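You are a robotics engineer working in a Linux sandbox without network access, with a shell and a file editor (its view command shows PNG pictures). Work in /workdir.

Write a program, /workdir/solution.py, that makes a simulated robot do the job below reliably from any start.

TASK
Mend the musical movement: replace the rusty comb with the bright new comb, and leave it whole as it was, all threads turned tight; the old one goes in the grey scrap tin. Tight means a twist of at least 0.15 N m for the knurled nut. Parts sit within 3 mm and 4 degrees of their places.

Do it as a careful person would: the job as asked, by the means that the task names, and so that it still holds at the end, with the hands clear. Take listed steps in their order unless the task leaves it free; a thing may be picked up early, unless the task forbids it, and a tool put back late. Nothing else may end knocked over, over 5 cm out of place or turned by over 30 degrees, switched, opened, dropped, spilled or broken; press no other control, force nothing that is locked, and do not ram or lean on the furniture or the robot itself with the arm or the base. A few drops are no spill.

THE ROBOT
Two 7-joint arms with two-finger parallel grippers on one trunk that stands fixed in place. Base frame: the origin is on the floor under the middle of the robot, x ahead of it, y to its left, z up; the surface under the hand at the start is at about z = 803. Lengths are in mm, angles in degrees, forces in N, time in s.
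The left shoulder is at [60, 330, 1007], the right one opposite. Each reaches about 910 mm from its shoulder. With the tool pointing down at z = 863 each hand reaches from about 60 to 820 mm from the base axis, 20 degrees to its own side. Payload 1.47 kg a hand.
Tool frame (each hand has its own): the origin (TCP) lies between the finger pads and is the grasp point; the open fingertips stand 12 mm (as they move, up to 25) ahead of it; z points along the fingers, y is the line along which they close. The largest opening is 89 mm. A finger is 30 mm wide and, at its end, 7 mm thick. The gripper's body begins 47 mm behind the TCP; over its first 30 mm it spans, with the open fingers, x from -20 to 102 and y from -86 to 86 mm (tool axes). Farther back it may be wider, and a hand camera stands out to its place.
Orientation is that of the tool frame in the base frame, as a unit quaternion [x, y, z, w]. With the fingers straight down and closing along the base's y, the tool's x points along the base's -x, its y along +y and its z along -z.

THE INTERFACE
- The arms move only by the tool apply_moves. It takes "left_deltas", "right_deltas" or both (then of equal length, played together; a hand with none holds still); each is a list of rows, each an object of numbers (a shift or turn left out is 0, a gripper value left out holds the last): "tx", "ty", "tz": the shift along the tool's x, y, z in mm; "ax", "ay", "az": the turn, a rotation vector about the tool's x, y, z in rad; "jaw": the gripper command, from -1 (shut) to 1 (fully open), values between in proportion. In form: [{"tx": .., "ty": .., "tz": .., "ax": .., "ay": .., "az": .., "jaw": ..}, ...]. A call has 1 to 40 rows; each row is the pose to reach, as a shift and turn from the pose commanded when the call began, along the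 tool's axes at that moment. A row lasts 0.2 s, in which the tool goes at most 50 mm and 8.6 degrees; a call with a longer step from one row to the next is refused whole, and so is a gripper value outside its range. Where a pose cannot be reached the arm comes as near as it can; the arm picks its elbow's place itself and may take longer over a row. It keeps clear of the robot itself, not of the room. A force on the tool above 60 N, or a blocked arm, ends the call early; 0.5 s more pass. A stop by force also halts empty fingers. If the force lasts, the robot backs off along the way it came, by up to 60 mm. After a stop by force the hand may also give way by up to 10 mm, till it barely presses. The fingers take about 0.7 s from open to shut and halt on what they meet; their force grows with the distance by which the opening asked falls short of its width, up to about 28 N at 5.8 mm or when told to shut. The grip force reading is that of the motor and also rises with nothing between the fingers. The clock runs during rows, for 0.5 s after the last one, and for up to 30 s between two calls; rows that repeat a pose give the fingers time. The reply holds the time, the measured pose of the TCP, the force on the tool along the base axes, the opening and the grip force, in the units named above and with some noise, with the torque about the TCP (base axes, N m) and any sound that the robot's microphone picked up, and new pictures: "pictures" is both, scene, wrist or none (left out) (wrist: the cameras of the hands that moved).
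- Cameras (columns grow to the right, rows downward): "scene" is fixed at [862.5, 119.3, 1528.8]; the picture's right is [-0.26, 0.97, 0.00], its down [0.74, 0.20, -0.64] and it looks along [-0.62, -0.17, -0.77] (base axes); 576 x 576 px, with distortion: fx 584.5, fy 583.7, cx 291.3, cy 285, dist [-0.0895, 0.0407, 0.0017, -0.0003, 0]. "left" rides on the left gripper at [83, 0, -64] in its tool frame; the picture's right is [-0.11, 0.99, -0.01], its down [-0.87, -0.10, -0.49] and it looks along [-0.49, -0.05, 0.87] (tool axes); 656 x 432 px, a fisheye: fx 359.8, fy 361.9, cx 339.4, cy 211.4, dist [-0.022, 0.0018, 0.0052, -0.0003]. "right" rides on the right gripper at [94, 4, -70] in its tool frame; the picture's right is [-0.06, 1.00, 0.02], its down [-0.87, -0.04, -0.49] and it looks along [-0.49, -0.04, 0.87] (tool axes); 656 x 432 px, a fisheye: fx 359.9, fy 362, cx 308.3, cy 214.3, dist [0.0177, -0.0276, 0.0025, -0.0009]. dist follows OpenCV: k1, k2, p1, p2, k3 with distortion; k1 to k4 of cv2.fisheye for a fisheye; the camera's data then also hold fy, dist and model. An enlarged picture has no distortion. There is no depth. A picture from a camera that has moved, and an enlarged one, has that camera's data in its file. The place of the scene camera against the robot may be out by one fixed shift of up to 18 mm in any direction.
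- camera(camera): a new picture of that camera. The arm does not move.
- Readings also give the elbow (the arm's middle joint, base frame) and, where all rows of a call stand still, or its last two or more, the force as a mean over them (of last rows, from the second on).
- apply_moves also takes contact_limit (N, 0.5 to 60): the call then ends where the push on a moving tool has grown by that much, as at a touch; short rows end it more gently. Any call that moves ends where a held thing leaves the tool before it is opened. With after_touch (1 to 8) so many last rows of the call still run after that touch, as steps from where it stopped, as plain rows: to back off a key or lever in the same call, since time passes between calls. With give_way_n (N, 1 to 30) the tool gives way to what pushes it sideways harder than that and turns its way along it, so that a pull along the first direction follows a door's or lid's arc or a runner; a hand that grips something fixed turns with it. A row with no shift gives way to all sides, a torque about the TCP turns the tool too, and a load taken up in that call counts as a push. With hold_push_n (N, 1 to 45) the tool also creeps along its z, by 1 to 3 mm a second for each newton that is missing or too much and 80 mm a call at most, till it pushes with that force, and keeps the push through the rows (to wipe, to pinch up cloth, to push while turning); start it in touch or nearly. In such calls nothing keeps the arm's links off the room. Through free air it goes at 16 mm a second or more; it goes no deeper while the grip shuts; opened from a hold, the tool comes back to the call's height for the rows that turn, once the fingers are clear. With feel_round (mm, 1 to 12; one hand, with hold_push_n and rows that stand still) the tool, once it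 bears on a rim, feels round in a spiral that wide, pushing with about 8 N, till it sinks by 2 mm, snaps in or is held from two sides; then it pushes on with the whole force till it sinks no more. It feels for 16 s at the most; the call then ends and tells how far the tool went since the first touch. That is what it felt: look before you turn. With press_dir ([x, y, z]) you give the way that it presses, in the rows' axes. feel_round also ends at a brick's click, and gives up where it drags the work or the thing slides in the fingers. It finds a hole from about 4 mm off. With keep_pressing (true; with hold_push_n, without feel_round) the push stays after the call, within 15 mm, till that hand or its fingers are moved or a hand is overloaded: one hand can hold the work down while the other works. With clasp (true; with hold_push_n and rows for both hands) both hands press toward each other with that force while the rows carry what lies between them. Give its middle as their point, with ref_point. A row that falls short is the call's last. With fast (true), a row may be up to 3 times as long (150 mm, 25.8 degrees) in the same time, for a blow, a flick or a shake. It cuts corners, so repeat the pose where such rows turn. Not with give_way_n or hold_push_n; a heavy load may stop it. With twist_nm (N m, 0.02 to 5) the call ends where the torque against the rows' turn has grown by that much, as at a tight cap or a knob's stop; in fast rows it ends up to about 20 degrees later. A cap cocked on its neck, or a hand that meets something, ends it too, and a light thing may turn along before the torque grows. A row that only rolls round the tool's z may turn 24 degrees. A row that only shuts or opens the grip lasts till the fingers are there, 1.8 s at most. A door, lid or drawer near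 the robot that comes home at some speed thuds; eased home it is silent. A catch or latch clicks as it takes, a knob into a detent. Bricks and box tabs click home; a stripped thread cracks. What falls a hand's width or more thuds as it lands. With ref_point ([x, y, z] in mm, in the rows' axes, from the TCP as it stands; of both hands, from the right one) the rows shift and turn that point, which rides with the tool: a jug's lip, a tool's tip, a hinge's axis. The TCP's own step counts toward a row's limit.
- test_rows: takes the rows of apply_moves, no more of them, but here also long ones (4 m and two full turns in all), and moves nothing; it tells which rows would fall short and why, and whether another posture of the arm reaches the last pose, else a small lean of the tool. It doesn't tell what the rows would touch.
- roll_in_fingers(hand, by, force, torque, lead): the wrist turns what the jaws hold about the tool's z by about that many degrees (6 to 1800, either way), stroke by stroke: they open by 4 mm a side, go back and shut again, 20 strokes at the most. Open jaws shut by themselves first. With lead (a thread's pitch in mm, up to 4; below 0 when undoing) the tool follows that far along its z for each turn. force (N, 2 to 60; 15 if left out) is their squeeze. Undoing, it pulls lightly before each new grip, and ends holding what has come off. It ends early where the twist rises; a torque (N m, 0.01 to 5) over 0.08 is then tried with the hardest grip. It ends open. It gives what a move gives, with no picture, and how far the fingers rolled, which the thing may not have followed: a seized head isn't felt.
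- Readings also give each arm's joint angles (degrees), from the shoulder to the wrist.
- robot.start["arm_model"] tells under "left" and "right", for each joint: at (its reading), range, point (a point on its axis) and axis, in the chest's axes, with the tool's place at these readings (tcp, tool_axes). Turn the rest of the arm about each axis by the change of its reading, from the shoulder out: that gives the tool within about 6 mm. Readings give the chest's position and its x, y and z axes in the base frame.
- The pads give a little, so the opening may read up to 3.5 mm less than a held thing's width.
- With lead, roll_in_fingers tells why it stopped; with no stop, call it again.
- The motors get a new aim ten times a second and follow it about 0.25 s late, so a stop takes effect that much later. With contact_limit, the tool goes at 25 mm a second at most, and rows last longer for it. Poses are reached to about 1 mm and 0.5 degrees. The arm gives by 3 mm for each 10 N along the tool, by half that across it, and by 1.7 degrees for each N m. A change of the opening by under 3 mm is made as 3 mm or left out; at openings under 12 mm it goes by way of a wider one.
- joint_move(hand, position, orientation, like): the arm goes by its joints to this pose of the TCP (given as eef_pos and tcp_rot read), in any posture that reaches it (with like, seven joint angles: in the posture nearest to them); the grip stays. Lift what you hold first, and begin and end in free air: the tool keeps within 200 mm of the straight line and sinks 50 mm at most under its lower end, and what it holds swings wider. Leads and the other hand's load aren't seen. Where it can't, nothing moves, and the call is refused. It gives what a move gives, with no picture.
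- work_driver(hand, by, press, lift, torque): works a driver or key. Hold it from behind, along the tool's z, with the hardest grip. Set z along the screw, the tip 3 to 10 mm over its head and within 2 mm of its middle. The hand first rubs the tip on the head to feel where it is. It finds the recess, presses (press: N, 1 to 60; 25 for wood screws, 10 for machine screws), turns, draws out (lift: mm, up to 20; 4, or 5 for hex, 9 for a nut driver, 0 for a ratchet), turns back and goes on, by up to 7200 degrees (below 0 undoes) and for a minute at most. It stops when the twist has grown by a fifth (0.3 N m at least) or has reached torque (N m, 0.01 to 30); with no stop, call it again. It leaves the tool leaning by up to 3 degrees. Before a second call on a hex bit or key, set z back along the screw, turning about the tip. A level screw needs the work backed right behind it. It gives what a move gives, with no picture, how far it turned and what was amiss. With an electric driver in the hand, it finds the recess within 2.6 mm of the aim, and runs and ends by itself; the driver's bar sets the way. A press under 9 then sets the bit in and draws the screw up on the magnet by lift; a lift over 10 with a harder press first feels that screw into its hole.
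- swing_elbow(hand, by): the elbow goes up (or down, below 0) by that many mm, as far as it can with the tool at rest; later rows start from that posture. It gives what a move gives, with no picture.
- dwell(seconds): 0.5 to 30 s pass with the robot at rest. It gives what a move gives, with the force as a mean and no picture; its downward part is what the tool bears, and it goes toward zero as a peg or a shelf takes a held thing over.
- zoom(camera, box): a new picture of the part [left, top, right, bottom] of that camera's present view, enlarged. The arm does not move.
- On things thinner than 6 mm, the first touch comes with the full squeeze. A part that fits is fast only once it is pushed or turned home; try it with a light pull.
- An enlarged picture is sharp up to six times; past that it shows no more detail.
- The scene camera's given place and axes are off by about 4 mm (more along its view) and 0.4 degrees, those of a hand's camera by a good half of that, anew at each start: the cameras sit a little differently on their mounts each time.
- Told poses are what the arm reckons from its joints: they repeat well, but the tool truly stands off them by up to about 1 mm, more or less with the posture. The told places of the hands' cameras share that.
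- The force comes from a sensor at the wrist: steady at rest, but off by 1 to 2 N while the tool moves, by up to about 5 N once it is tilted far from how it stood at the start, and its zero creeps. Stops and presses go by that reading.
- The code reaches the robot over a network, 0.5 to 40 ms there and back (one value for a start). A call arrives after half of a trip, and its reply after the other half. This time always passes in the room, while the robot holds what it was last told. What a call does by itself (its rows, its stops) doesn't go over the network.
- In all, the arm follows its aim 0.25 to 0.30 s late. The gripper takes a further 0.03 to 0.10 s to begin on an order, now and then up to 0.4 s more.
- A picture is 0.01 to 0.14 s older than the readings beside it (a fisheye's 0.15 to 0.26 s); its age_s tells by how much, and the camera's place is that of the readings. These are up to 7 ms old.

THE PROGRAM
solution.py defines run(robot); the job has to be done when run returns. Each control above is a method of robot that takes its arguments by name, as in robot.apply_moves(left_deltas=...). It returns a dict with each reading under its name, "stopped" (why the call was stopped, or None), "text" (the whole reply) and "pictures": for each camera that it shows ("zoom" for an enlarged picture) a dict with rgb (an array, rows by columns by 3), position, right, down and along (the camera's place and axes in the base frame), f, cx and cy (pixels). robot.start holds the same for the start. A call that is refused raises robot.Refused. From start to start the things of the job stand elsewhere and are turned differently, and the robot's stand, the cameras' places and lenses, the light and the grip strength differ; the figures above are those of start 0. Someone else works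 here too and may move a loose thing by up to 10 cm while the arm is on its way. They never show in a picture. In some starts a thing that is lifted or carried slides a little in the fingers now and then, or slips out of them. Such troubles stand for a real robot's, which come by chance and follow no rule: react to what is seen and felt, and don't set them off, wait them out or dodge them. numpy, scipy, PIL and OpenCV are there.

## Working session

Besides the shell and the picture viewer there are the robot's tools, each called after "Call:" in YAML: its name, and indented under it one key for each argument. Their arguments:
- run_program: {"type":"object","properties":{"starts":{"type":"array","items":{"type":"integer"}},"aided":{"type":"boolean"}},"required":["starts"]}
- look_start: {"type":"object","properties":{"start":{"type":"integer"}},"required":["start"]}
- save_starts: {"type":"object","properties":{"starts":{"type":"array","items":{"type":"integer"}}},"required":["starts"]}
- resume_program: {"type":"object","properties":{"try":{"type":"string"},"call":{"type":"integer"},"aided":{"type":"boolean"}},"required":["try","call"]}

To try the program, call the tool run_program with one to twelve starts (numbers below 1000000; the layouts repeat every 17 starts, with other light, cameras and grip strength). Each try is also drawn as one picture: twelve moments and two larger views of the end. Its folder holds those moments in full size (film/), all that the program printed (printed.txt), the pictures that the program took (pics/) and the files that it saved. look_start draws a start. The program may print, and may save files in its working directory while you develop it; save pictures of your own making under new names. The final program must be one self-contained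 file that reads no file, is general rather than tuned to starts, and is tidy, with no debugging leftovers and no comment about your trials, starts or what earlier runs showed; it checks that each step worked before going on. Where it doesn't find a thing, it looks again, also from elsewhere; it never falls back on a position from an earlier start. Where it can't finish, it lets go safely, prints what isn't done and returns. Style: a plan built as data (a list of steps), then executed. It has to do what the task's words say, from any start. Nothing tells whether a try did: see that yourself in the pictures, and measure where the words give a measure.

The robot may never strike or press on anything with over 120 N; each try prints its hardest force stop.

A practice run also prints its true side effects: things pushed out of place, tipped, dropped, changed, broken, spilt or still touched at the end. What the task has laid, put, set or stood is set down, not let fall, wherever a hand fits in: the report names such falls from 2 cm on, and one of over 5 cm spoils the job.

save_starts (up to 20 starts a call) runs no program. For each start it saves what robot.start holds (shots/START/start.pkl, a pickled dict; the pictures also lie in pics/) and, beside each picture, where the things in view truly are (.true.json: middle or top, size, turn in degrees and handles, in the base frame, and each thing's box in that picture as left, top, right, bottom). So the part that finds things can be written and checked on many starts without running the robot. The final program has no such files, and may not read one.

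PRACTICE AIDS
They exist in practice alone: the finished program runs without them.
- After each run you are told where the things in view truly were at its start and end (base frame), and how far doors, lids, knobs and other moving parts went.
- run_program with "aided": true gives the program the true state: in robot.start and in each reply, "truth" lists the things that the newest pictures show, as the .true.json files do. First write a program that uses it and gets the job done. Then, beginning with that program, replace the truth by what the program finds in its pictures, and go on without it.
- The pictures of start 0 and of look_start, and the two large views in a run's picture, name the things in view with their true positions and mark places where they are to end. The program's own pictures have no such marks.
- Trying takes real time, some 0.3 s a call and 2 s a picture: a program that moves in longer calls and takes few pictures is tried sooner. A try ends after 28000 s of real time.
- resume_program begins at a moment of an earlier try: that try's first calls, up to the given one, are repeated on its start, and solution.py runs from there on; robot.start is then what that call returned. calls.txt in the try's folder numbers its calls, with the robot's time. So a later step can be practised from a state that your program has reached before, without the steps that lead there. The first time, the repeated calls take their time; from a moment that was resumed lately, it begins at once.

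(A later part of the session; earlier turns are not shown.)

View /workdir/dev/v.png

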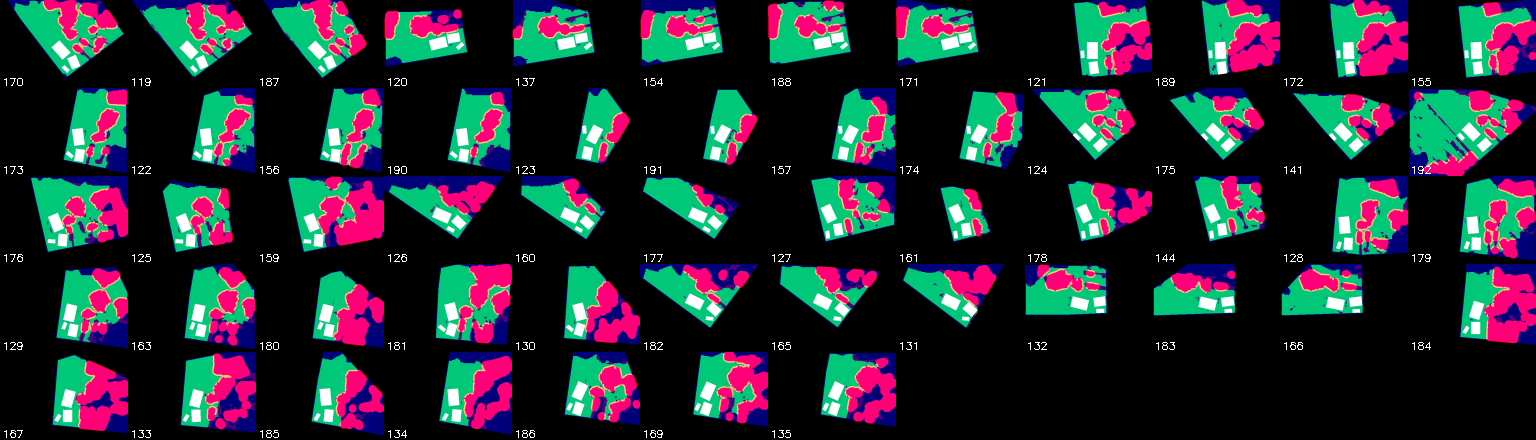

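```bash
cd /workdir/dev; wc -l parts/*; cat head.py parts/10_geometry.py parts/35_arm.py
```

```text
  149 parts/10_geometry.py
  175 parts/30_camera.py
  228 parts/35_arm.py
  168 parts/40_things.py
  100 parts/50_table.py
  319 parts/60_bench.py
  176 parts/70_reach.py
  505 parts/80_mender.py
   48 parts/90_plan.py
 1868 total
from dataclasses import dataclass, replace
from functools import lru_cache

import cv2
import numpy as np
from scipy import ndimage
from scipy.spatial.transform import Rotation

# ---------------------------------------------------------------- geometry

UP = np.array([0.0, 0.0, 1.0])


class Trouble(Exception):
    """A step did not work out."""


class FellShort(Trouble):
    """An arm did not get to a pose."""


def first(entry):
    return entry[0]


def wrap(angle):
    return (angle + 180.0) % 360.0 - 180.0


def heading(v):
    return np.degrees(np.arctan2(v[1], v[0]))


def unit(v):
    return v / np.maximum(np.linalg.norm(v, axis=-1, keepdims=True), 1e-9)


def turn(axis, degrees):
    return Rotation.from_euler(axis, degrees, degrees=True).as_matrix()


def grid(*axes):
    """All combinations of the given values, one to a row."""
    return np.stack(np.meshgrid(*axes, indexing="ij"), -1).reshape(-1, len(axes)).astype(float)


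class Pose:
    """A frame given by its origin p and its axes R."""

    def __init__(self, p=(0, 0, 0), R=None):
        self.p = np.array(p, float)
        self.R = np.eye(3) if R is None else np.array(R, float)

    def __matmul__(self, other):
        return Pose(self.p + self.R @ other.p, self.R @ other.R)

    def __call__(self, points):
        return np.asarray(points, float) @ self.R.T + self.p

    def inverse(self):
        return Pose(-self.R.T @ self.p, self.R.T)

    def shifted(self, by):
        return Pose(self.p + by, self.R)

    def at_height(self, z):
        return Pose([self.p[0], self.p[1], z], self.R)

    def angle_to(self, other):
        return np.degrees(Rotation.from_matrix(self.R.T @ other.R).magnitude())

    def distance_to(self, other):
        return np.linalg.norm(self.p - other.p)

    def spin(self):
        """A tool's orientation as a yaw while pointing down, followed by a tilt about a level axis."""
        axis = np.cross(-UP, self.R[:, 2])
        tilt = unit(axis) * np.arcsin(min(1.0, np.linalg.norm(axis)))
        return heading(Rotation.from_rotvec(-tilt).apply(self.R[:, 0])), np.degrees(tilt[:2])

    @property
    def yaw(self):
        return heading(self.R[:, 0])

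    @property
    def tilt(self):
        """The angle between the z axis and the vertical, whichever way up."""
        return np.degrees(np.arccos(min(1.0, abs(self.R[2, 2]))))


def nudge(values):
    """A small shift and turn, the turn as a rotation vector in degrees."""
    return Pose(values[:3], Rotation.from_rotvec(values[3:6], degrees=True).as_matrix())


def level(p, yaw):
    return Pose(p, turn("z", yaw))


def downward(p, yaw, lean=0.0):
    """A tool pose with the camera toward yaw and the fingers leaning that way."""
    return Pose(p, turn("z", yaw) @ turn("x", 180) @ turn("y", lean))


def segment(a, b, pitch=3.0):
    """Short pieces of edge from a to b."""
    a, b = np.array(a, float), np.array(b, float)
    count = max(1, round(np.linalg.norm(b - a) / pitch))
    middles = a + (b - a) * (np.arange(count)[:, None] + 0.5) / count
    return np.stack([middles - 0.25 * unit(b - a), middles + 0.25 * unit(b - a)], 1)


def rectangle(x0, x1, y0, y1, z, pitch=3.0, corner=0.0):
    return np.concatenate([segment([x0 + corner, y, z], [x1 - corner, y, z], pitch) for y in (y0, y1)]
                          + [segment([x, y0 + corner, z], [x, y1 - corner, z], pitch * 0.6) for x in (x0, x1)])


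def uprights(x, y, height, pitch=3.0):
    return np.concatenate([segment([*corner, 0], [*corner, height], pitch) for corner in grid([-x, x], [-y, y])])


def circle(x, y, z, radius, count):
    angles = np.arange(count)[:, None] * 2 * np.pi / count + np.array([-0.25, 0.25]) / radius
    return np.stack([x + radius * np.cos(angles), y + radius * np.sin(angles), z + 0 * angles], -1)


def box(x0, x1, y0, y1, z0, z1):
    return np.sort([[x0, y0, z0], [x1, y1, z1]], 0).astype(float)


def lattice(limits, pitch):
    """Points that fill a box."""
    return grid(*(np.linspace(a, b, int(np.ceil((b - a) / pitch)) + 1) for a, b in limits.T))


# A solid is a frame with a box in it.

def gap_to(points, solids):
    """How far points lie outside the nearest solid; below zero within one."""
    gap = np.full(len(points), np.inf)
    for frame, limits in solids:
        beyond = np.abs(frame.inverse()(points) - limits.mean(0)) - np.ptp(limits, axis=0) / 2
        gap = np.minimum(gap, np.maximum.reduce(list(beyond.T)))
    return gap


def in_sight(eye, points, solids):
    """Which points are not hidden from the eye by solids."""
    seen = np.ones(np.shape(points)[:-1], bool)
    for frame, limits in solids:
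        origin = frame.inverse()(eye)
        ray = frame.inverse()(points) - origin + 1e-9
        a, b = (limits[0] - origin) / ray, (limits[1] - origin) / ray
        enters, leaves = np.minimum(a, b).max(-1), np.maximum(a, b).min(-1)
        seen &= ~((enters < leaves) & (enters > 0) & ((1 - enters) * np.linalg.norm(ray, axis=-1) > 2.5))
    return seen


# --------------------------------------------------------------------- arms

FULL_OPENING = 89.0
WRIST_BEHIND, WRIST_ASIDE = 247.0, 76.0     # from the TCP to the middle of the wrist
UPPER_ARM, FOREARM, FOREARM_KINK = 298.0, 351.0, 13.0
LEAST_STRETCH, EASY_STRETCH, FULL_STRETCH = 200.0, 630.0, 640.0     # from the shoulder to that middle
FULL_ROLL = 160.0
READY_JOINTS = [30, 20, 0, 90, 0, 70, 0]    # elbow up, all joints far from their limits
WIDEST_ZOOM = 216                           # pixels to each side
ROW_KEYS = ("tx", "ty", "tz", "ax", "ay", "az")
FINGER_EDGES = np.concatenate([edge * [1, side, 1] for side in (-1, 1) for edge in (
    segment([14.6, 52.6, 9.6], [14.6, 52.6, -2.4], 0.7), segment([14.6, 47.5, 11.2], [14.6, 50.5, 11.2], 0.5),
    segment([9.6, 44.4, 10.3], [-10.4, 44.4, 10.3], 1), segment([-14.0, 44.4, 5.6], [-14.0, 44.4, -14.4], 1.5))])


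def hand_boxes(opening):
    """The room that fingers, camera and wrist take, in the tool frame."""
    pad, tip = opening / 2, tips_ahead(opening)
    return [box(-x, x, side * (pad + inner), side * (pad + outer), back, tip - front) for side in (-1, 1)
            for x, inner, outer, back, front in ((15, 0, 8, tip - 38, 0), (12, 0, 15, tip - 45, 8),
                                                 (16, -3, 26, -60, 36), (18, -8, 42, -77, 52))
            ] + [box(-22, 24, -60, 60, -80, -44), box(-62, 45, -64, 64, -250, -77), box(58, 118, -32, 32, -130, -44)]


@lru_cache(maxsize=64)
def hand_points(opening, pitch=13, back=-135):
    points = np.concatenate([lattice(limits, pitch) for limits in hand_boxes(opening) if limits[1, 2] > back])
    return points[points[:, 2] > back]


def tips_ahead(opening):
    """How far the fingertips stand ahead of the TCP."""
    return np.interp(opening, [0, 15, 22, 32, 50, 70, 89], [24.5, 25.0, 25.0, 24.5, 22.4, 18.3, 12.0])


class Arm:
    """One arm with its camera, moved by poses in the base frame."""

    def __init__(self, robot, side):
        self.robot, self.side = robot, side
        self.shoulder = np.add(robot.start["chest position"], robot.start["arm_model"][side]["point"][0])
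        self.outward = np.sign(self.shoulder[1])
        self.note(robot.start)
        self.aim, self.grip, self.held, self.resting = self.pose, None, None, False
        self.lens = View(robot.start["pictures"][side])
        self.lens.pose = self.pose.inverse() @ self.lens.pose
        self.lens_error, self.idle_twist = np.zeros(3), 0.0

    def note(self, reply):
        self.reply = reply
        self.pose = Pose(self.reading("eef_pos"), Rotation.from_quat(self.reading("tcp_rot")).as_matrix())
        self.opening = self.reading("opening")

    def reading(self, name):
        return self.reply[f"{self.side}_{name}"]

    def bearing(self, p):
        return heading(np.subtract(p[:2], self.shoulder[:2]))

    def stretch(self, pose):
        """The least distance from shoulder to wrist that this tool pose needs."""
        axis = pose.R[:, 2]
        to_wrist = pose.p - WRIST_BEHIND * axis - self.shoulder
        return np.hypot(to_wrist @ axis, np.linalg.norm(np.cross(to_wrist, axis), axis=-1) - WRIST_ASIDE)

    def bend(self, pose):
        """Roughly the angle between forearm and tool, with the elbow up; a straight wrist cannot steer."""
        to_wrist, stretch = pose.p - WRIST_BEHIND * pose.R[:, 2] - self.shoulder, self.stretch(pose)
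        at_wrist = np.arccos(np.clip((stretch ** 2 + FOREARM ** 2 - UPPER_ARM ** 2) / (2 * FOREARM * stretch), -1, 1))
        dip = at_wrist + np.radians(FOREARM_KINK) - np.arcsin(np.clip(to_wrist[..., 2] / stretch, -1, 1))
        along = np.cos(dip) * (unit(to_wrist * [1, 1, 0]) @ pose.R[:, 2]) - np.sin(dip) * pose.R[2, 2]
        return np.degrees(np.arccos(np.clip(along, -1, 1)))

    def wrist_points(self, pose):
        """The underside of the wrist at a tool pose."""
        axis = pose.R[:, 2]
        behind = pose.p - WRIST_BEHIND * axis
        aside = unit(np.cross(axis, np.cross(self.shoulder - behind, axis)))
        return behind + WRIST_ASIDE * aside + lattice(box(-55, 55, -55, 55, -50, -50), 22)

    def tangled(self):
        """Whether the arm has wound itself toward the limits of its joints."""
        return max(np.abs(self.reading("joint angles"))[[0, 2, 4]]) > 125

    def drawn_in(self, pose, limit=EASY_STRETCH):
        """The pose, shifted level in line with the shoulder until it is within reach."""
        inward = unit((self.shoulder - pose.p) * [1, 1, 0])
        for _ in range(8):
            stretch = self.stretch(pose)
            pose = pose.shifted(inward * (stretch - np.clip(stretch, LEAST_STRETCH - 10, limit)))
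        return pose

    def coordinates(self, pose):
        """Position, roll of the wrist from the middle of its range, and tilt of a tool pose."""
        yaw, tilt = pose.spin()
        return np.r_[pose.p, wrap(yaw - self.bearing(pose.p)), tilt]

    def pose_at(self, c):
        tilt = Rotation.from_rotvec([c[4], c[5], 0], degrees=True).as_matrix()
        return Pose(c[:3], tilt @ downward(c[:3], c[3] + self.bearing(c)).R)

    def roll(self, pose):
        return self.coordinates(pose)[3]

    def line(self, start, goal, step):
        """Poses, one to a row, on a way that keeps the wrist within its range."""
        a, b = self.coordinates(start), self.coordinates(goal)
        poses = [self.pose_at(a + (b - a) * t) for t in np.linspace(0, 1, 7)]
        fastest = 6 * max(u.angle_to(v) for u, v in zip(poses, poses[1:]))
        count = int(np.ceil(max(start.distance_to(goal) / step, fastest / 7.5, 1)))
        return [self.pose_at(a + (b - a) * k / count) for k in range(1, count + 1)]

    def screwing(self, degrees, pace, pitch):
        """Poses that roll the tool, counterclockwise from above, and follow a thread."""
        angles = np.linspace(0, degrees, int(np.ceil(max(abs(degrees) / pace, 1))) + 1)[1:]
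        return [self.aim @ level([0, 0, -pitch * angle / 360], -angle) for angle in angles]

    def facing(self, point, distance, roll=0, lean=30):
        """The tool pose in which the camera looks at a point; straight down, unless told otherwise."""
        tool = downward([0, 0, 0], self.bearing(point) + roll, lean)
        return tool.shifted(point - tool(self.lens.pose.p + turn("y", -30) @ UP * distance))

    def play(self, poses, opening=None, **options):
        """Runs through the poses; tells why the move was stopped, or None."""
        for begin in range(0, len(poses), 40):
            chunk, rows, turned = poses[begin:begin + 40], [], np.zeros(3)
            for pose in chunk:
                step = self.aim.inverse() @ pose
                short = Rotation.from_matrix(step.R).as_rotvec()
                turned = short - 2 * np.pi * unit(short) if np.linalg.norm(short - turned) > np.pi else short
                rows.append(dict(zip(ROW_KEYS, np.round(np.r_[step.p, turned], 5).tolist())))
            if opening is not None:
                rows[0]["jaw"] = float(np.clip(2 * opening / FULL_OPENING - 1, -1, 1))
            self.note(self.robot.apply_moves(**{f"{self.side}_deltas": rows}, **options))
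            stopped, goal = self.reply["stopped"], chunk[-1]
            if not stopped and (self.pose.distance_to(goal) > 8 or self.pose.angle_to(goal) > 4):
                stopped = "the arm fell short"
            unturned = self.aim.angle_to(goal) < 0.05 and self.pose.angle_to(goal) < 0.8
            self.aim = Pose(self.pose.p, goal.R if unturned else self.pose.R) if stopped else goal
            self.check_grip()
            if stopped:
                return stopped
        return None

    def check_grip(self):
        if self.held and self.opening < 0.4 * self.grip.width:
            thing, self.held = self.held, None
            thing.rest_at(thing.pose)
            thing.lost = True
            raise Trouble(f"the {thing.name} slipped out of the fingers")

    def follow(self, poses, **options):
        stopped = self.play(poses, **options)
        if stopped:
            raise (Trouble if self.reply["stopped"] else FellShort)(f"the {self.side} arm was stopped: {stopped}")

    def move(self, goal, step=35.0, **options):
        self.follow(self.line(self.aim, goal, step) + [goal] * 2, **options)

    def unfold(self, z):
        """Swings the hand over the table, into the posture that it works in."""
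        bearing = -self.outward * READY_JOINTS[0]
        goal = downward(level(self.shoulder, bearing)([540, 0, 0]), bearing).at_height(z)
        self.note(self.robot.joint_move(hand=self.side, position=goal.p.tolist(), like=READY_JOINTS,
                                        orientation=Rotation.from_matrix(goal.R).as_quat().tolist()))
        self.aim = self.pose if self.reply["stopped"] else goal
        self.check_grip()

    def feel(self, shift, limit, step=2.0):
        """Shifts the tool until it meets something; tells whether it did."""
        return self.feel_along([self.aim.shifted(shift)], limit, step)

    def feel_along(self, corners, limit, step=2.0):
        poses = [pose for a, b in zip([self.aim, *corners], corners) for pose in self.line(a, b, step)]
        return bool(self.play(poses, contact_limit=limit))

    def bear_on(self, depth, limit=3):
        """Goes down until it meets something and rests lightly on that; tells whether it did."""
        met = self.feel(-UP * depth, limit)
        if met:
            self.follow([self.aim.shifted(-UP * 2)] * 2)
        return met

    def set_jaws(self, opening):
        self.play([self.aim], opening)

    def settle(self, goal, tolerance=0.45):
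        """Trims the pose until the fingertips stand where they should."""
        if self.pose.angle_to(goal) > 0.8:
            self.aim = self.pose
            self.move(goal)
        tips = [0, 0, 20]
        for _ in range(6):
            error = goal(tips) - self.pose(tips)
            size = np.linalg.norm(error * [1, 1, 0.4])
            if size < tolerance:
                break
            self.follow([self.aim.shifted(error * (1 - 0.25 / size))] * 2)
        self.aim = Pose(goal.p, self.aim.R)

    def view_of(self, picture):
        hand = [(self.pose, limits + [[-1], [1]]) for limits in hand_boxes(self.opening)]
        return View(picture, self.pose.R @ self.lens_error, hand)

    def look(self, points=None):
        """A picture of the hand's camera, enlarged around these points."""
        if points is None:
            return self.view_of(self.robot.camera(camera=self.side)["pictures"][self.side])
        pixels, middle = (self.lens.project(self.pose.inverse()(p))[0] for p in (points, points.mean(0)))
        middle = np.clip(middle, WIDEST_ZOOM, self.lens.size - WIDEST_ZOOM)
        low = np.clip(pixels.min(0) - 8, middle - WIDEST_ZOOM, middle + WIDEST_ZOOM - 110)
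        high = np.clip(pixels.max(0) + 8, low + 110, middle + WIDEST_ZOOM)
        frame = np.r_[low, high].round().astype(int).tolist()
        return self.view_of(self.robot.zoom(camera=self.side, box=frame)["pictures"]["zoom"])

    def calibrate(self, views, poses):
        """Finds where the camera truly sits from where it sees the open fingers."""
        whole, trials = [View(view.picture) for view in views], []
        for guess in grid([-2, 2], [0], [-4, 0, 4]):
            shift, share = fit_edges(lambda d: [(v, pose(FINGER_EDGES - guess - d)) for v, pose in zip(whole, poses)],
                                     [3, 3, 3], (4, 2.5, 1.5, 0.8, 0.6))
            trials.append((share, guess + shift))
        share, self.lens_error = max(trials, key=first)
        if share < 0.55:
            raise Trouble(f"the {self.side} camera does not show its fingers clearly")
        return [View(view.picture, pose.R @ self.lens_error, view.hand) for view, pose in zip(views, poses)]
```

```bash
cd /workdir/dev; cat parts/80_mender.py
```

```text
# ----------------------------------------------------------------- the work

SURVEY_ROUNDS = (((440, 100), (750, 100), (720, 320), (470, 320)),
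                 ((330, 40), (600, 20), (620, 480), (330, 480)))
PITCH, STROKE, ENTRY = 0.8, 264.0, 14.0
TIGHT, SURELY_TIGHT = 0.165, 0.21     # N m, with a margin for the noise of the reading
FEELING_ROUND = ((0, 0), (1, 0), (-1, 0), (0, 1.2), (0, -1.2), (2.2, 0), (-2.2, 0),
                 (1.5, 1.5), (-1.5, -1.5), (1.5, -1.5), (-1.5, 1.5))


class Mender:
    """The skills that the steps of the plan call on."""

    def __init__(self, robot):
        self.arms = [Arm(robot, side) for side in ("left", "right")]
        self.bench = Bench()

    # Moving about

    def rest(self, arm):
        if not arm.resting:
            arm.move(arm.drawn_in(arm.aim.at_height(max(arm.aim.p[2], ROUGH_TABLE_HEIGHT + 190))))
            arm.move(arm.pose_at([300, 420 * arm.outward, ROUGH_TABLE_HEIGHT + 350, -100 * arm.outward, 0, 0]))
            arm.resting = True

    def use(self, arm):
        for other in self.arms:
            if other is not arm or arm.tangled():
                self.rest(other)
        if arm.resting:
            arm.resting = False
            if self.bench.table:
                arm.unfold(self.bench.table.z + 210)

    def nearest_arm(self, point):
        return min(self.arms, key=lambda arm: (not arm.held, np.linalg.norm(point - arm.shoulder)))

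    def travel(self, arm, goal):
        """Brings the hand and its load to a pose, or as near above it as the things there allow."""
        self.use(arm)
        table, relief = self.bench.table, self.bench.relief(12)
        load = [arm.held.local(lattice(arm.held.limits, 13))] if arm.held else []
        points = np.concatenate([hand_points(arm.opening), *load])
        way = [arm.aim] + arm.line(arm.aim, goal, 22)
        gaps = [table.clearance(relief, np.concatenate([pose(points), arm.wrist_points(pose)])) for pose in way]
        needs = np.array([pose.p[2] + max(0, 12 - gap) for pose, gap in zip(way, gaps)])
        arch = np.minimum(np.maximum.accumulate(needs), np.maximum.accumulate(needs[::-1])[::-1])
        way = [pose.at_height(z) for pose, z in zip(way, ndimage.maximum_filter1d(arch, 3))]
        way = [arm.aim] + [arm.drawn_in(pose, FULL_STRETCH + 3) for pose in
                           (way[0], *way, way[-1], *[goal.at_height(needs[-1])] * 3)]
        arm.follow([pose for a, b in zip(way, way[1:]) for pose in arm.line(a, b, 30)])

    # Looking

    def overlook(self, arm, point, radius):
        """A view from higher up of the table around a point."""
        point = np.array([point[0], point[1], self.bench.table.z])
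        pose = Pose(point + UP * 190, arm.aim.R) if arm.held else arm.facing(point, 300)
        self.travel(arm, arm.drawn_in(pose))
        return arm.look(point + grid([-radius, radius], [-radius, radius], [20]))

    def look_round(self, part, point, radius, least_fit):
        """Looks from three sides for a part near a point; tells whether it is there."""
        table, arm, views = self.bench.table, self.nearest_arm(point), []
        point, span = np.array([point[0], point[1], table.z]), radius + 0.7 * part.limits[1, 0]
        for roll, lean in ((0, 30), (-90, 0), (90, 0)):
            self.travel(arm, arm.drawn_in(arm.facing(point + UP * 25, 280 if part.shape is COVER else 220, roll, lean)))
            arm.set_jaws(FULL_OPENING)
            views.append(arm.look(point + grid([-span, span], [-span, span], [0, 60])))
        return self.bench.recognise_tumbled(views, part, point, radius, least_fit)

    def stations(self, point):
        """Points on the table around a point, the nearest first."""
        table = self.bench.table
        points = point + sorted(grid(range(-300, 301, 150), range(-300, 301, 150), [0]), key=np.linalg.norm)[:21]
        far = np.min([np.linalg.norm((points - arm.shoulder)[:, :2], axis=1) for arm in self.arms], 0)
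        return points[(table.at(table.inland, points) > -70) & (far < 950) & (points[:, 0] > 200)]

    def search_level(self, thing, stations):
        """Looks for a thing that stands on the table; tells whether it is found."""
        bench, yaw = self.bench, thing.pose.yaw
        for point in stations:
            view = self.overlook(self.nearest_arm(point), point, 110 + 0.6 * thing.limits[1, 0])
            if bench.recognise(view, thing, [level([*point[:2], bench.table.z], yaw)], 125,
                               60 if thing is bench.movement else 180):
                return True
        return False

    def search(self, thing):
        """Looks for a thing that is not where it was, in widening steps."""
        stations, is_part = self.stations(thing.middle), thing.name in self.bench.parts
        if not thing.lost and self.search_level(thing, stations[:1] if is_part else stations):
            return
        last_seen = thing.pose, thing.carrier
        for point in stations if is_part else []:
            glimpsed = self.look_round(thing, point, 100, CLEAR_FIT - 0.05)
            thing.lost = not (glimpsed and self.look_round(thing, thing.middle, 28, CLEAR_FIT))
            if not thing.lost:
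                return
            thing.rest_at(*last_seen)
        raise Trouble(f"the {thing.name} is not to be seen")

    def locate(self, arm, thing):
        """Looks at a thing from where the hand is; tells whether it is seen there, else searches for it."""
        bench = self.bench
        base = thing.carrier or thing
        view = arm.look(base.surroundings(18))
        if not bench.recognise(view, base):
            self.search(base)
        elif base is thing or bench.recognise_seated(view, thing):
            return True
        else:
            thing.lost = True
            self.search(thing)
        return False

    def survey(self):
        bench, comb, views = self.bench, self.bench.parts["new comb"], []
        for stations in SURVEY_ROUNDS:
            for arm in self.arms:
                self.use(arm)
                arm.set_jaws(FULL_OPENING)
                shots = []
                for x, y in stations:
                    arm.move(arm.drawn_in(arm.facing([x, y * arm.outward, ROUGH_TABLE_HEIGHT], 430)))
                    shots.append((arm.look(), arm.pose))
                views += arm.calibrate(*zip(*shots))
            if all(bench.discover(views, thing, ROUGH_TABLE_HEIGHT) for thing in (bench.tin, comb)):
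                z = 0.3 * bench.triangulate(views, bench.tin) + 0.7 * bench.triangulate(views, comb)
                if bench.discover(views, bench.movement, z):
                    bench.table = Table(views, z, (bench.movement, bench.tin, comb))
                    return bench.lay_table_at(z)
        raise Trouble("the movement, the new comb and the tin are not all to be seen")

    def touch_table(self):
        bench, probe = self.bench, Thing("fingertip", NUT)
        choice = Room(bench, probe).choose(self.arms, usual_grips(probe)[:1], bench.free_spots(probe))
        if not choice:
            raise Trouble("no bare table is within reach")
        arm, grip, spot = choice
        arm.set_jaws(15)
        self.travel(arm, (spot @ grip.tool).shifted(UP * 18))
        if not arm.bear_on(arm.pose.p[2] - tips_ahead(15) - bench.table.z + 12):
            bench.table.shun(spot.p)
            raise Trouble("the table is not where it seemed to be")
        bench.lay_table_at(arm.pose.p[2] - tips_ahead(arm.opening))

    def measure_movement(self):
        movement = self.bench.movement
        for offset in ([0, 0, 0], [-40, 0, 0], [0, 40, 0]):
            if self.bench.measure_movement(self.overlook(self.nearest_arm(movement.pose.p), movement.pose.p + offset, 125)):
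                return
        raise Trouble("the movement is not seen clearly")

    # Taking and putting

    def hover(self, arm, thing, grip):
        """Brings open fingers over a thing."""
        self.use(arm)
        arm.set_jaws(grip.opening)
        tool = thing.pose @ grip.tool
        self.travel(arm, tool.shifted(way_out(tool) * ENTRY))

    def still_there(self, arm, thing):
        expected = thing.pose
        return self.locate(arm, thing) and expected.distance_to(thing.pose) < 8

    def line_up(self, arm, tool, tolerance):
        above = tool.at_height(arm.aim.p[2])
        arm.move(above)
        arm.settle(above, tolerance)

    def close_on(self, arm, thing, grip):
        """Lowers the fingers around a thing and shuts them; gives the tool's pose."""
        tool, arm.grip = thing.pose @ grip.tool, grip
        entry = tool.shifted(way_out(tool) * ENTRY)
        self.bench.misses.append(tool)
        self.line_up(arm, entry, 1.0)
        trim = arm.aim.p[2] - arm.pose.p[2]
        if arm.feel_along([entry.shifted(UP * trim), tool.shifted(UP * trim)], 4):
            if arm.pose.p[2] > tool.p[2] + 2.5:
                raise Trouble(f"the fingers met something on their way to the {thing.name}")
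            tool = tool.at_height(max(tool.p[2], arm.pose.p[2] + 0.6))
        arm.settle(tool, 0.6)
        self.shut_on(arm, thing)
        self.bench.misses.pop()
        return tool

    def shut_on(self, arm, thing):
        arm.idle_twist = arm.reading("moment")[2]
        arm.set_jaws(0)
        if not max(1.5, arm.grip.width - 3.5) < arm.opening < arm.grip.width + 2.5:
            raise Trouble(f"the fingers did not close on the {thing.name}")

    def lift(self, arm, thing):
        """Draws a gripped thing gently up, until it is clear of what is under and beside it."""
        table = self.bench.table
        thing.rest_at(thing.pose, arm)
        arm.held = thing
        if not thing.lost:
            self.bench.gauge(arm.look(thing.surroundings(14)), thing)
        relief = self.bench.relief(2, strangers=False)
        for _ in range(3):
            if not arm.feel(UP * max(1, 5 - table.clearance(relief, thing.pose(lattice(thing.limits, 4)))), 7, 3):
                return
        raise Trouble(f"the {thing.name} does not come free")

    def plan_pick(self, thing, goals):
        """The arm and the usual grip with which a thing can go straight to one of the goals, or None."""
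        if thing.lost:
            self.search(thing)
        room = Room(self.bench, thing)
        grips = room.usual_grips()
        return room.choose(self.arms, grips, goals(thing)) if grips else None

    def retrieve(self, thing, goals, either_way=False):
        """Picks a thing up however it lies, and sets it down at a goal, as nearly upright as can be."""
        choice = Room(self.bench, thing).any_grip(self.arms, goals(thing), either_way)
        if not choice:
            raise Trouble(f"the {thing.name} lies where the fingers cannot take it")
        arm, grip = choice
        thing.lost = True
        self.hover(arm, thing, grip)
        self.close_on(arm, thing, grip)
        self.lift(arm, thing)
        self.set_down(arm, goals, either_way)

    def take(self, thing, goals):
        """Picks a thing up for these goals; it goes by way of a free spot where its usual grip cannot do."""
        for _ in range(8):
            if thing.carrier in self.arms:
                arm = thing.carrier
                if not thing.lost and Room(self.bench, thing).choose([arm], [present_grip(arm)], goals(thing)):
                    return arm
                self.set_down(arm, self.halfway)
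            choice = self.plan_pick(thing, goals) or self.plan_pick(thing, self.halfway)
            if not choice:
                self.retrieve(thing, self.halfway)
                continue
            arm, grip, _ = choice
            self.hover(arm, thing, grip)
            if self.still_there(arm, thing):
                self.close_on(arm, thing, grip)
                self.lift(arm, thing)
        raise Trouble(f"the {thing.name} cannot be brought to its place")

    def halfway(self, thing):
        """Free spots that cost the less, the better both arms reach them."""
        return [(R, points, costs + 5 * np.maximum(
            0, np.max([np.linalg.norm((points - arm.shoulder)[:, :2], axis=1) for arm in self.arms], 0) - 660))
            for R, points, costs in self.bench.free_spots(thing)]

    def carry_over(self, arm, goals):
        """Brings a held thing over the best of the goals, and gives that one."""
        choice = Room(self.bench, arm.held).choose([arm], [present_grip(arm)], goals)
        if not choice:
            raise Trouble(f"no place for the {arm.held.name} is within reach")
        _, grip, goal = choice
        self.travel(arm, goal @ grip.tool)
        return goal

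    def carry_over_seat(self, arm):
        """Brings a held part over its seat, with its grip and the movement seen afresh; gives the seat."""
        bench, part, movement = self.bench, arm.held, self.bench.movement
        for _ in range(5):
            seat, expected = self.carry_over(arm, bench.seats(part)), movement.pose
            if not bench.recognise_held(arm.look(part.surroundings(14)), part):
                part.lost = True
                raise Trouble(f"the {part.name} is not seen clearly between the fingers")
            if not bench.recognise(arm.look(movement.surroundings(14)), movement):
                self.search(movement)
            elif expected.distance_to(movement.pose) < 10:
                return movement.pose @ expected.inverse() @ seat
        raise Trouble("the movement is not seen under the hand")

    def lower(self, arm, goal, tolerance=1.5):
        """Lowers the held thing until it bears on something; gives its height over the goal."""
        thing = arm.held
        self.line_up(arm, goal @ thing.local.inverse(), tolerance)
        met = arm.bear_on(thing.pose.p[2] - goal.p[2] + 5)
        return thing.pose.p[2] - goal.p[2] if met else -np.inf

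    def release(self, arm):
        """Opens the fingers and draws them away."""
        arm.set_jaws(arm.grip.opening)
        arm.grip = None
        if way_out(arm.aim)[2] < 0.99:
            arm.feel(way_out(arm.aim) * 2 * ENTRY, 8, 4)
        self.travel(arm, arm.aim)

    def let_go(self, arm, pose, carrier=None):
        thing, arm.held = arm.held, None
        thing.rest_at(pose, carrier)
        self.release(arm)

    def set_down(self, arm, goals, either_way=False):
        """Sets a held thing down at one of the goals and looks how it lies."""
        thing = arm.held
        turns = attitudes(thing, present_grip(arm), either_way) if thing.lost else [(0, np.eye(3))]
        for _ in range(4):
            goal = self.carry_over(arm, tipped(goals(thing), thing, turns))
            if -8 < self.lower(arm, goal) < 14:
                if thing.lost:
                    self.let_go(arm, goal)
                    return self.search(thing)
                self.let_go(arm, level([*goal.p[:2], thing.corners(goal)[:, 2].min()], goal.yaw))
                return self.locate(arm, thing)
            self.bench.table.shun(goal.p)
        raise Trouble(f"no firm place is found for the {thing.name}")

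    # Turning the nuts

    def over_nut(self, nut, roll):
        """The arm for a nut on its stud, and the tool's pose that grips it."""
        arm = self.nearest_arm(nut.pose.p)
        return arm, downward(nut.pose.p + UP * (NUT.grip[0] + tips_ahead(nut.width)), arm.bearing(nut.pose.p) + roll)

    def grip_nut(self, nut, roll):
        for _ in range(5):
            arm, tool = self.over_nut(nut, roll)
            if arm.stretch(tool.shifted(UP * 25)) > FULL_STRETCH + 3:
                raise Trouble(f"the {nut.name} is out of reach")
            grip = Grip(nut.pose.inverse() @ tool, nut.width, NUT.grip[2])
            self.hover(arm, nut, grip)
            if self.still_there(arm, nut):
                return arm, self.close_on(arm, nut, grip)
        raise Trouble(f"the {nut.name} is not seen under the fingers")

    def regrip(self, arm, nut, tool):
        arm.set_jaws(nut.width + 9)
        back = arm.screwing(arm.roll(tool) - arm.roll(arm.aim), 23.5, 0)
        arm.follow(back + arm.line(back[-1], tool, 5))
        arm.settle(tool, 0.7)
        self.shut_on(arm, nut)

    def draw_nearer(self):
        """Slides the movement by its nearer nut until both studs are within easy reach."""
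        bench = self.bench
        for _ in range(4):
            reaches = []
            for nut in (part for part in bench.carried_by(bench.movement) if part.shape is NUT):
                arm, tool = self.over_nut(nut, 0)
                reaches.append((arm.stretch(tool.shifted(UP * 30)), arm, nut))
            stretch, far_arm, far_nut = max(reaches, key=first)
            if stretch < FULL_STRETCH - 4:
                return
            arm, _ = self.grip_nut(min(reaches, key=first)[2], 0)
            arm.feel(unit((far_arm.shoulder - far_nut.pose.p) * [1, 1, 0]) * min(25, stretch - EASY_STRETCH + 8), 20)
            self.release(arm)
            self.locate(arm, bench.movement)
        raise Trouble("the movement cannot be brought within reach")

    def unscrew(self, name):
        nut = self.bench.parts[name]
        if nut.carrier is not self.bench.movement:
            return
        self.draw_nearer()
        arm, tool = self.grip_nut(nut, -STROKE / 2)
        arm.move(arm.aim.shifted(-UP * 3))        # pressed down, the movement does not turn along
        arm.follow(arm.screwing(48, 6, PITCH))
        arm.move(arm.aim.shifted(UP * 3))
        for _ in range(14):
            arm.follow(arm.screwing(STROKE / 2 - arm.roll(arm.aim), 23.5, PITCH), twist_nm=0.16)
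            end = arm.aim
            if not arm.feel(UP * 4, 3, 0.6):
                nut.rest_at(nut.pose.at_height(arm.pose.p[2] - tips_ahead(nut.width) - NUT.grip[0]), nut.carrier)
                return self.lift(arm, nut)
            arm.move(end)
            tool = tool.at_height(end.p[2])
            self.regrip(arm, nut, tool)
        raise Trouble(f"the {name} does not come off")

    def tighten(self, name):
        nut, movement = self.bench.parts[name], self.bench.movement
        arm, tool = self.grip_nut(nut, STROKE / 2)
        lowest, twist = tool.p[2] - nut.local.p[2] + nut.seat.p[2], None
        for _ in range(14):
            arm.move(arm.aim.shifted(-UP))
            seated = arm.play(arm.screwing(-STROKE / 2 - arm.roll(arm.aim), 12, PITCH), twist_nm=0.07)
            tool = tool.at_height(max(lowest, tool.p[2] - PITCH * STROKE / 360))
            self.regrip(arm, nut, tool)
            twist = self.pull_tight(arm) if seated else None
            if twist is not None:
                nut.rest_at(movement.pose @ nut.seat, movement)
                break
        self.release(arm)
        if twist is None or twist < TIGHT:
            raise Trouble(f"the {name} does not come tight")
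        if self.locate(arm, nut) and nut.local.p[2] > nut.seat.p[2] + 2:
            raise Trouble(f"the {name} is fast but not down on the bar")

    def pull_tight(self, arm):
        """Turns a seated nut on in small steps, pressing the movement down so that it stays put.

        It ends when the twist is high enough or has had time to get there; gives that twist,
        or None if the nut still runs freely.
        """
        twists, highest, firm_steps = [0.0] * 3, 0.0, 0
        arm.move(arm.aim.shifted(-UP * 5))
        for _ in range(40):
            arm.follow(arm.screwing(-2.5, 2.5, PITCH))
            twists.append(arm.reading("moment")[2] - arm.idle_twist)
            highest = max(highest, np.mean(twists[-4:]))
            firm_steps += highest > 0.12
            if highest >= SURELY_TIGHT or firm_steps > 9:
                break
        arm.move(arm.aim.shifted(UP * 5))
        return highest if firm_steps else None

    # Whole steps

    def parking(self, thing):
        """Free spots; a nut leaves the best one for the clamp bar, which needs more room."""
        bench, bar = self.bench, self.bench.parts["clamp bar"]
        spots, kept = bench.free_spots(thing), None
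        if thing.shape is NUT and bar.carrier:
            kept = Room(bench, bar).choose(self.arms, usual_grips(bar), bench.free_spots(bar))
        return [(R, points, costs + 300 * (outside(points, kept[2], bar.limits) < 50))
                for R, points, costs in spots] if kept else spots

    def set_aside(self, name):
        part = self.bench.parts[name]
        for _ in range(6):
            if part.carrier:
                self.set_down(self.take(part, self.parking), self.parking)
            elif self.plan_pick(part, self.halfway):
                return
            elif not part.carrier:
                self.retrieve(part, self.halfway)
        raise Trouble(f"the {name} does not come to stand on the table")

    def scrap(self, name):
        bench, comb = self.bench, self.bench.parts[name]
        for _ in range(5):
            at_hand = comb.carrier or self.plan_pick(comb, self.halfway)
            if not comb.carrier:
                self.search(bench.tin)
                if bench.lies_in_tin(comb):
                    return
            if at_hand:
                arm = self.take(comb, bench.spots_in_tin)
                self.search(bench.tin)
                self.set_down(arm, bench.spots_in_tin)
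            else:
                self.retrieve(comb, lambda thing: bench.spots_in_tin(thing) + [
                    (R, points, costs + 600) for R, points, costs in self.halfway(thing)], either_way=True)
        raise Trouble(f"the {name} does not lie in the tin")

    def seat(self, arm):
        """Lowers a held part onto its seat, feeling round where it does not go down at once."""
        part, movement = arm.held, self.bench.movement
        home = {NUT: 7.0, COVER: 4.5}.get(part.shape, 4.0)
        for offset in FEELING_ROUND:
            seat = self.carry_over_seat(arm)
            height = self.lower(arm, seat.shifted(arm.aim.R @ [*offset, 0] * [1, 1, 0]), 0.45)
            stud_tops = movement.pose.p[2] + STUD_TOP * part.scale[2]
            if part.shape not in (NUT, COVER) and height > home and part.pose.p[2] < stud_tops - 5:
                arm.bear_on(height + 2, 7)        # it is on the studs and rubs
                height = part.pose.p[2] - seat.p[2]
            if -4 < height < home:
                return self.let_go(arm, movement.pose @ part.seat, movement)
            arm.feel(UP * max(4, stud_tops + 6 - part.pose.p[2]), 12, 3)
        raise Trouble(f"the {part.name} does not go down onto its seat")

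    def fit(self, name):
        bench, part = self.bench, self.bench.parts[name]
        for _ in range(4):
            if part.lost and part.carrier not in self.arms:
                self.search(part)
            if part.carrier is bench.movement and part.sits_true():
                return
            arm = self.take(part, bench.seats)
            self.seat(arm)
            if not self.locate(arm, part):
                part.lost = True
        raise Trouble(f"the {name} does not sit true")

    def withdraw(self):
        for arm in self.arms:
            self.rest(arm)

    def recover(self):
        """Frees the hands after something went wrong; what is still held stays in hand."""
        for arm in self.arms:
            try:
                if arm.grip and not arm.held:
                    self.release(arm)
                elif self.bench.table and not arm.resting:
                    self.travel(arm, arm.aim)
            except FellShort:
                arm.unfold(self.bench.table.z + 260)

    def give_up(self):
        for arm in self.arms:
            try:
                if arm.held:
                    self.set_down(arm, self.bench.free_spots)
            finally:
                if arm.held:
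                    arm.bear_on(arm.pose.p[2] - self.bench.table.z)
                    self.let_go(arm, arm.held.pose)
        self.recover()
        self.withdraw()
```

```bash
cd /workdir/dev; cat parts/90_plan.py parts/50_table.py
```

```text
# ----------------------------------------------------------------- the plan

PLAN = [
    ("find the things on the table", Mender.survey),
    ("feel the height of the table", Mender.touch_table),
    ("measure the movement", Mender.measure_movement),
    ("take off the cover", Mender.set_aside, "cover"),
    ("undo the first nut", Mender.unscrew, "first nut"),
    ("set the first nut aside", Mender.set_aside, "first nut"),
    ("undo the second nut", Mender.unscrew, "second nut"),
    ("set the second nut aside", Mender.set_aside, "second nut"),
    ("take off the clamp bar", Mender.set_aside, "clamp bar"),
    ("put the rusty comb in the tin", Mender.scrap, "rusty comb"),
    ("fit the new comb", Mender.fit, "new comb"),
    ("put the clamp bar back", Mender.fit, "clamp bar"),
    ("put the second nut on its stud", Mender.fit, "second nut"),
    ("tighten the second nut", Mender.tighten, "second nut"),
    ("put the first nut on its stud", Mender.fit, "first nut"),
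    ("tighten the first nut", Mender.tighten, "first nut"),
    ("put the cover back", Mender.fit, "cover"),
    ("take the hands away", Mender.withdraw),
]
ATTEMPTS = 5


def carry_out(robot, mender, title, skill, *arguments):
    """Tries one step a few times; tells whether it worked."""
    for attempt in range(ATTEMPTS):
        try:
            if attempt:
                mender.recover()
            skill(mender, *arguments)
            return True
        except (Trouble, robot.Refused) as trouble:
            print(f"{title}: {trouble}")
    return False


def run(robot):
    mender = Mender(robot)
    for index, step in enumerate(PLAN):
        if not carry_out(robot, mender, *step):
            carry_out(robot, mender, "let go", Mender.give_up)
            print("Not done:", "; ".join(title for title, *_ in PLAN[index:]))
            return
    print("The movement is mended.")


# -------------------------------------------------------------------- table

def disc(radius):
    return np.hypot(*np.ogrid[-radius:radius + 1, -radius:radius + 1]) <= radius + 0.3


def middle_value(layers):
    """The median over layers that have gaps; infinite where fewer than two tell."""
    count = np.isfinite(layers).sum(0)
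    middle = np.take_along_axis(np.sort(layers, 0), count[None] // 2, 0)[0]
    return np.where(count >= 2, middle, np.inf)


def outside(points, frame, limits):
    """How far points lie outside a level box, as seen from above."""
    local = frame.inverse()(points)[..., :2]
    return np.linalg.norm(local - np.clip(local, limits[0, :2], limits[1, :2]), axis=-1)


class Table:
    """A map of the table top: where it is bare, and how tall the strange things on it may be."""

    CELL, CORNER, CELLS = 3.0, np.array([120.0, -720.0]), (330, 480)
    SLIM, BULKY = 40.0, 128.0

    def __init__(self, views, z, things):
        self.z = z
        axes = [self.CORNER[k] + self.CELL * np.arange(self.CELLS[k]) for k in (0, 1)]
        self.points = grid(*axes, [z]).reshape(*self.CELLS, 3)
        gap = np.min([outside(self.points, *solid) for thing in things for solid in thing.solids()[:2]], 0)
        strangeness = middle_value([self.strangeness(view, (gap > 15) & (gap < 40)) for view in views])
        plain = ndimage.binary_opening(strangeness < 1, disc(2))
        labels = ndimage.label(plain)[0]
        sizes = np.bincount(labels.ravel())
        joined = plain & np.isin(labels, labels[gap < 22]) & (sizes[labels] > 150)
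        for limit in (0.5, 0.65):
            joined &= self.within_long_borders(ndimage.binary_opening(strangeness < limit, disc(2)), self.points[gap == 0])
        self.inland = self.distance_from_rim(joined | (gap == 0))
        known = np.isfinite(strangeness) & (self.inland > 9)
        doubtful = known & ~plain & (gap > 20)
        strange = ndimage.binary_dilation(doubtful & (strangeness > 1.7), iterations=12, mask=doubtful)
        self.bare = known & ~strange & (ndimage.binary_dilation(joined, disc(4)) | (gap <= 20))
        bulky = ndimage.distance_transform_edt(strange) * self.CELL > 27
        self.heights = np.maximum(self.SLIM * strange, self.BULKY * ndimage.binary_dilation(bulky, disc(7), 2))

    def strangeness(self, view, border):
        """How unlike the bare top each cell looks in one view; 1 is the limit."""
        seen = ndimage.binary_erosion(view.sees(self.points[::3, ::3])).repeat(3, 0).repeat(3, 1)
        if (seen & border).sum() < 300:
            return np.full(self.CELLS, np.nan)
        colours = np.log(view.colours(self.points, 1.0) + 0.1)
        colours -= np.median(colours[seen & border], 0)
        light = colours.mean(-1)
        hue = np.linalg.norm(colours - light[..., None], axis=-1)
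        slope = np.linalg.norm(np.dstack([cv2.Sobel(colours, -1, *order) / 8 for order in ((0, 1), (1, 0))]), axis=-1)
        return np.where(seen, np.max([hue / 0.17, abs(light - 0.1) / 0.6, slope / 0.085], 0), np.nan)

    def within_long_borders(self, top, standing):
        """The side of each long straight border on which the things stand; the floor may look like the table."""
        border = (top & ~ndimage.binary_erosion(top, iterations=2)).astype(np.uint8)
        lines = cv2.HoughLinesP(border, 1, np.pi / 360, 70, minLineLength=330 / self.CELL, maxLineGap=4)
        within = np.ones(self.CELLS, bool)
        for a, b in [] if lines is None else self.CORNER + self.CELL * lines.reshape(-1, 2, 2)[..., ::-1]:
            normal = unit(b - a)[::-1] * [1, -1]
            normal *= np.sign((standing.mean(0)[:2] - a) @ normal)
            if ((standing[:, :2] - a) @ normal).min() > -10:
                within &= (self.points[..., :2] - a) @ normal > -3
        return within

    def distance_from_rim(self, top):
        """The table ends where its known top has a long straight border."""
        hull = cv2.approxPolyDP(cv2.convexHull(self.points[top][:, :2].astype(np.float32)), 8, True)[:, 0]
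        beside, middle = ndimage.binary_dilation(top, disc(4)), self.points[top].mean(0)[:2]
        inland = np.full(self.CELLS, 1000.0)
        for a, b in zip(hull, np.roll(hull, 1, 0)):
            if np.linalg.norm(b - a) > 100 and self.at(beside, np.linspace(a, b, 40)).mean() > 0.55:
                normal = unit(b - a)[::-1] * [1, -1]
                inland = np.minimum(inland, (self.points[..., :2] - a) @ normal * np.sign((middle - a) @ normal))
        return inland

    def at(self, layer, points):
        cells = np.clip(np.round((points[..., :2] - self.CORNER) / self.CELL), 0, np.subtract(self.CELLS, 1)).astype(int)
        return layer[cells[..., 0], cells[..., 1]]

    def relief(self, solids, margin, strangers=True):
        """The height of what stands on the table, each solid widened by the margin."""
        relief = (self.z + self.heights * strangers).astype(np.float32)
        for frame, limits in solids:
            corners = frame(grid(*(limits + np.outer([-margin, margin], [1, 1, 0])).T))
            outline = cv2.convexHull(np.round((corners[:, 1::-1] - self.CORNER[::-1]) / self.CELL).astype(np.int32))
            relief = np.maximum(relief, cv2.fillConvexPoly(np.zeros_like(relief), outline, corners[:, 2].max()))
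        return relief

    def clearance(self, relief, points):
        return np.min(points[:, 2] - self.at(relief, points))

    def shun(self, point):
        self.bare &= np.linalg.norm((self.points - point)[..., :2], axis=-1) > 30
```

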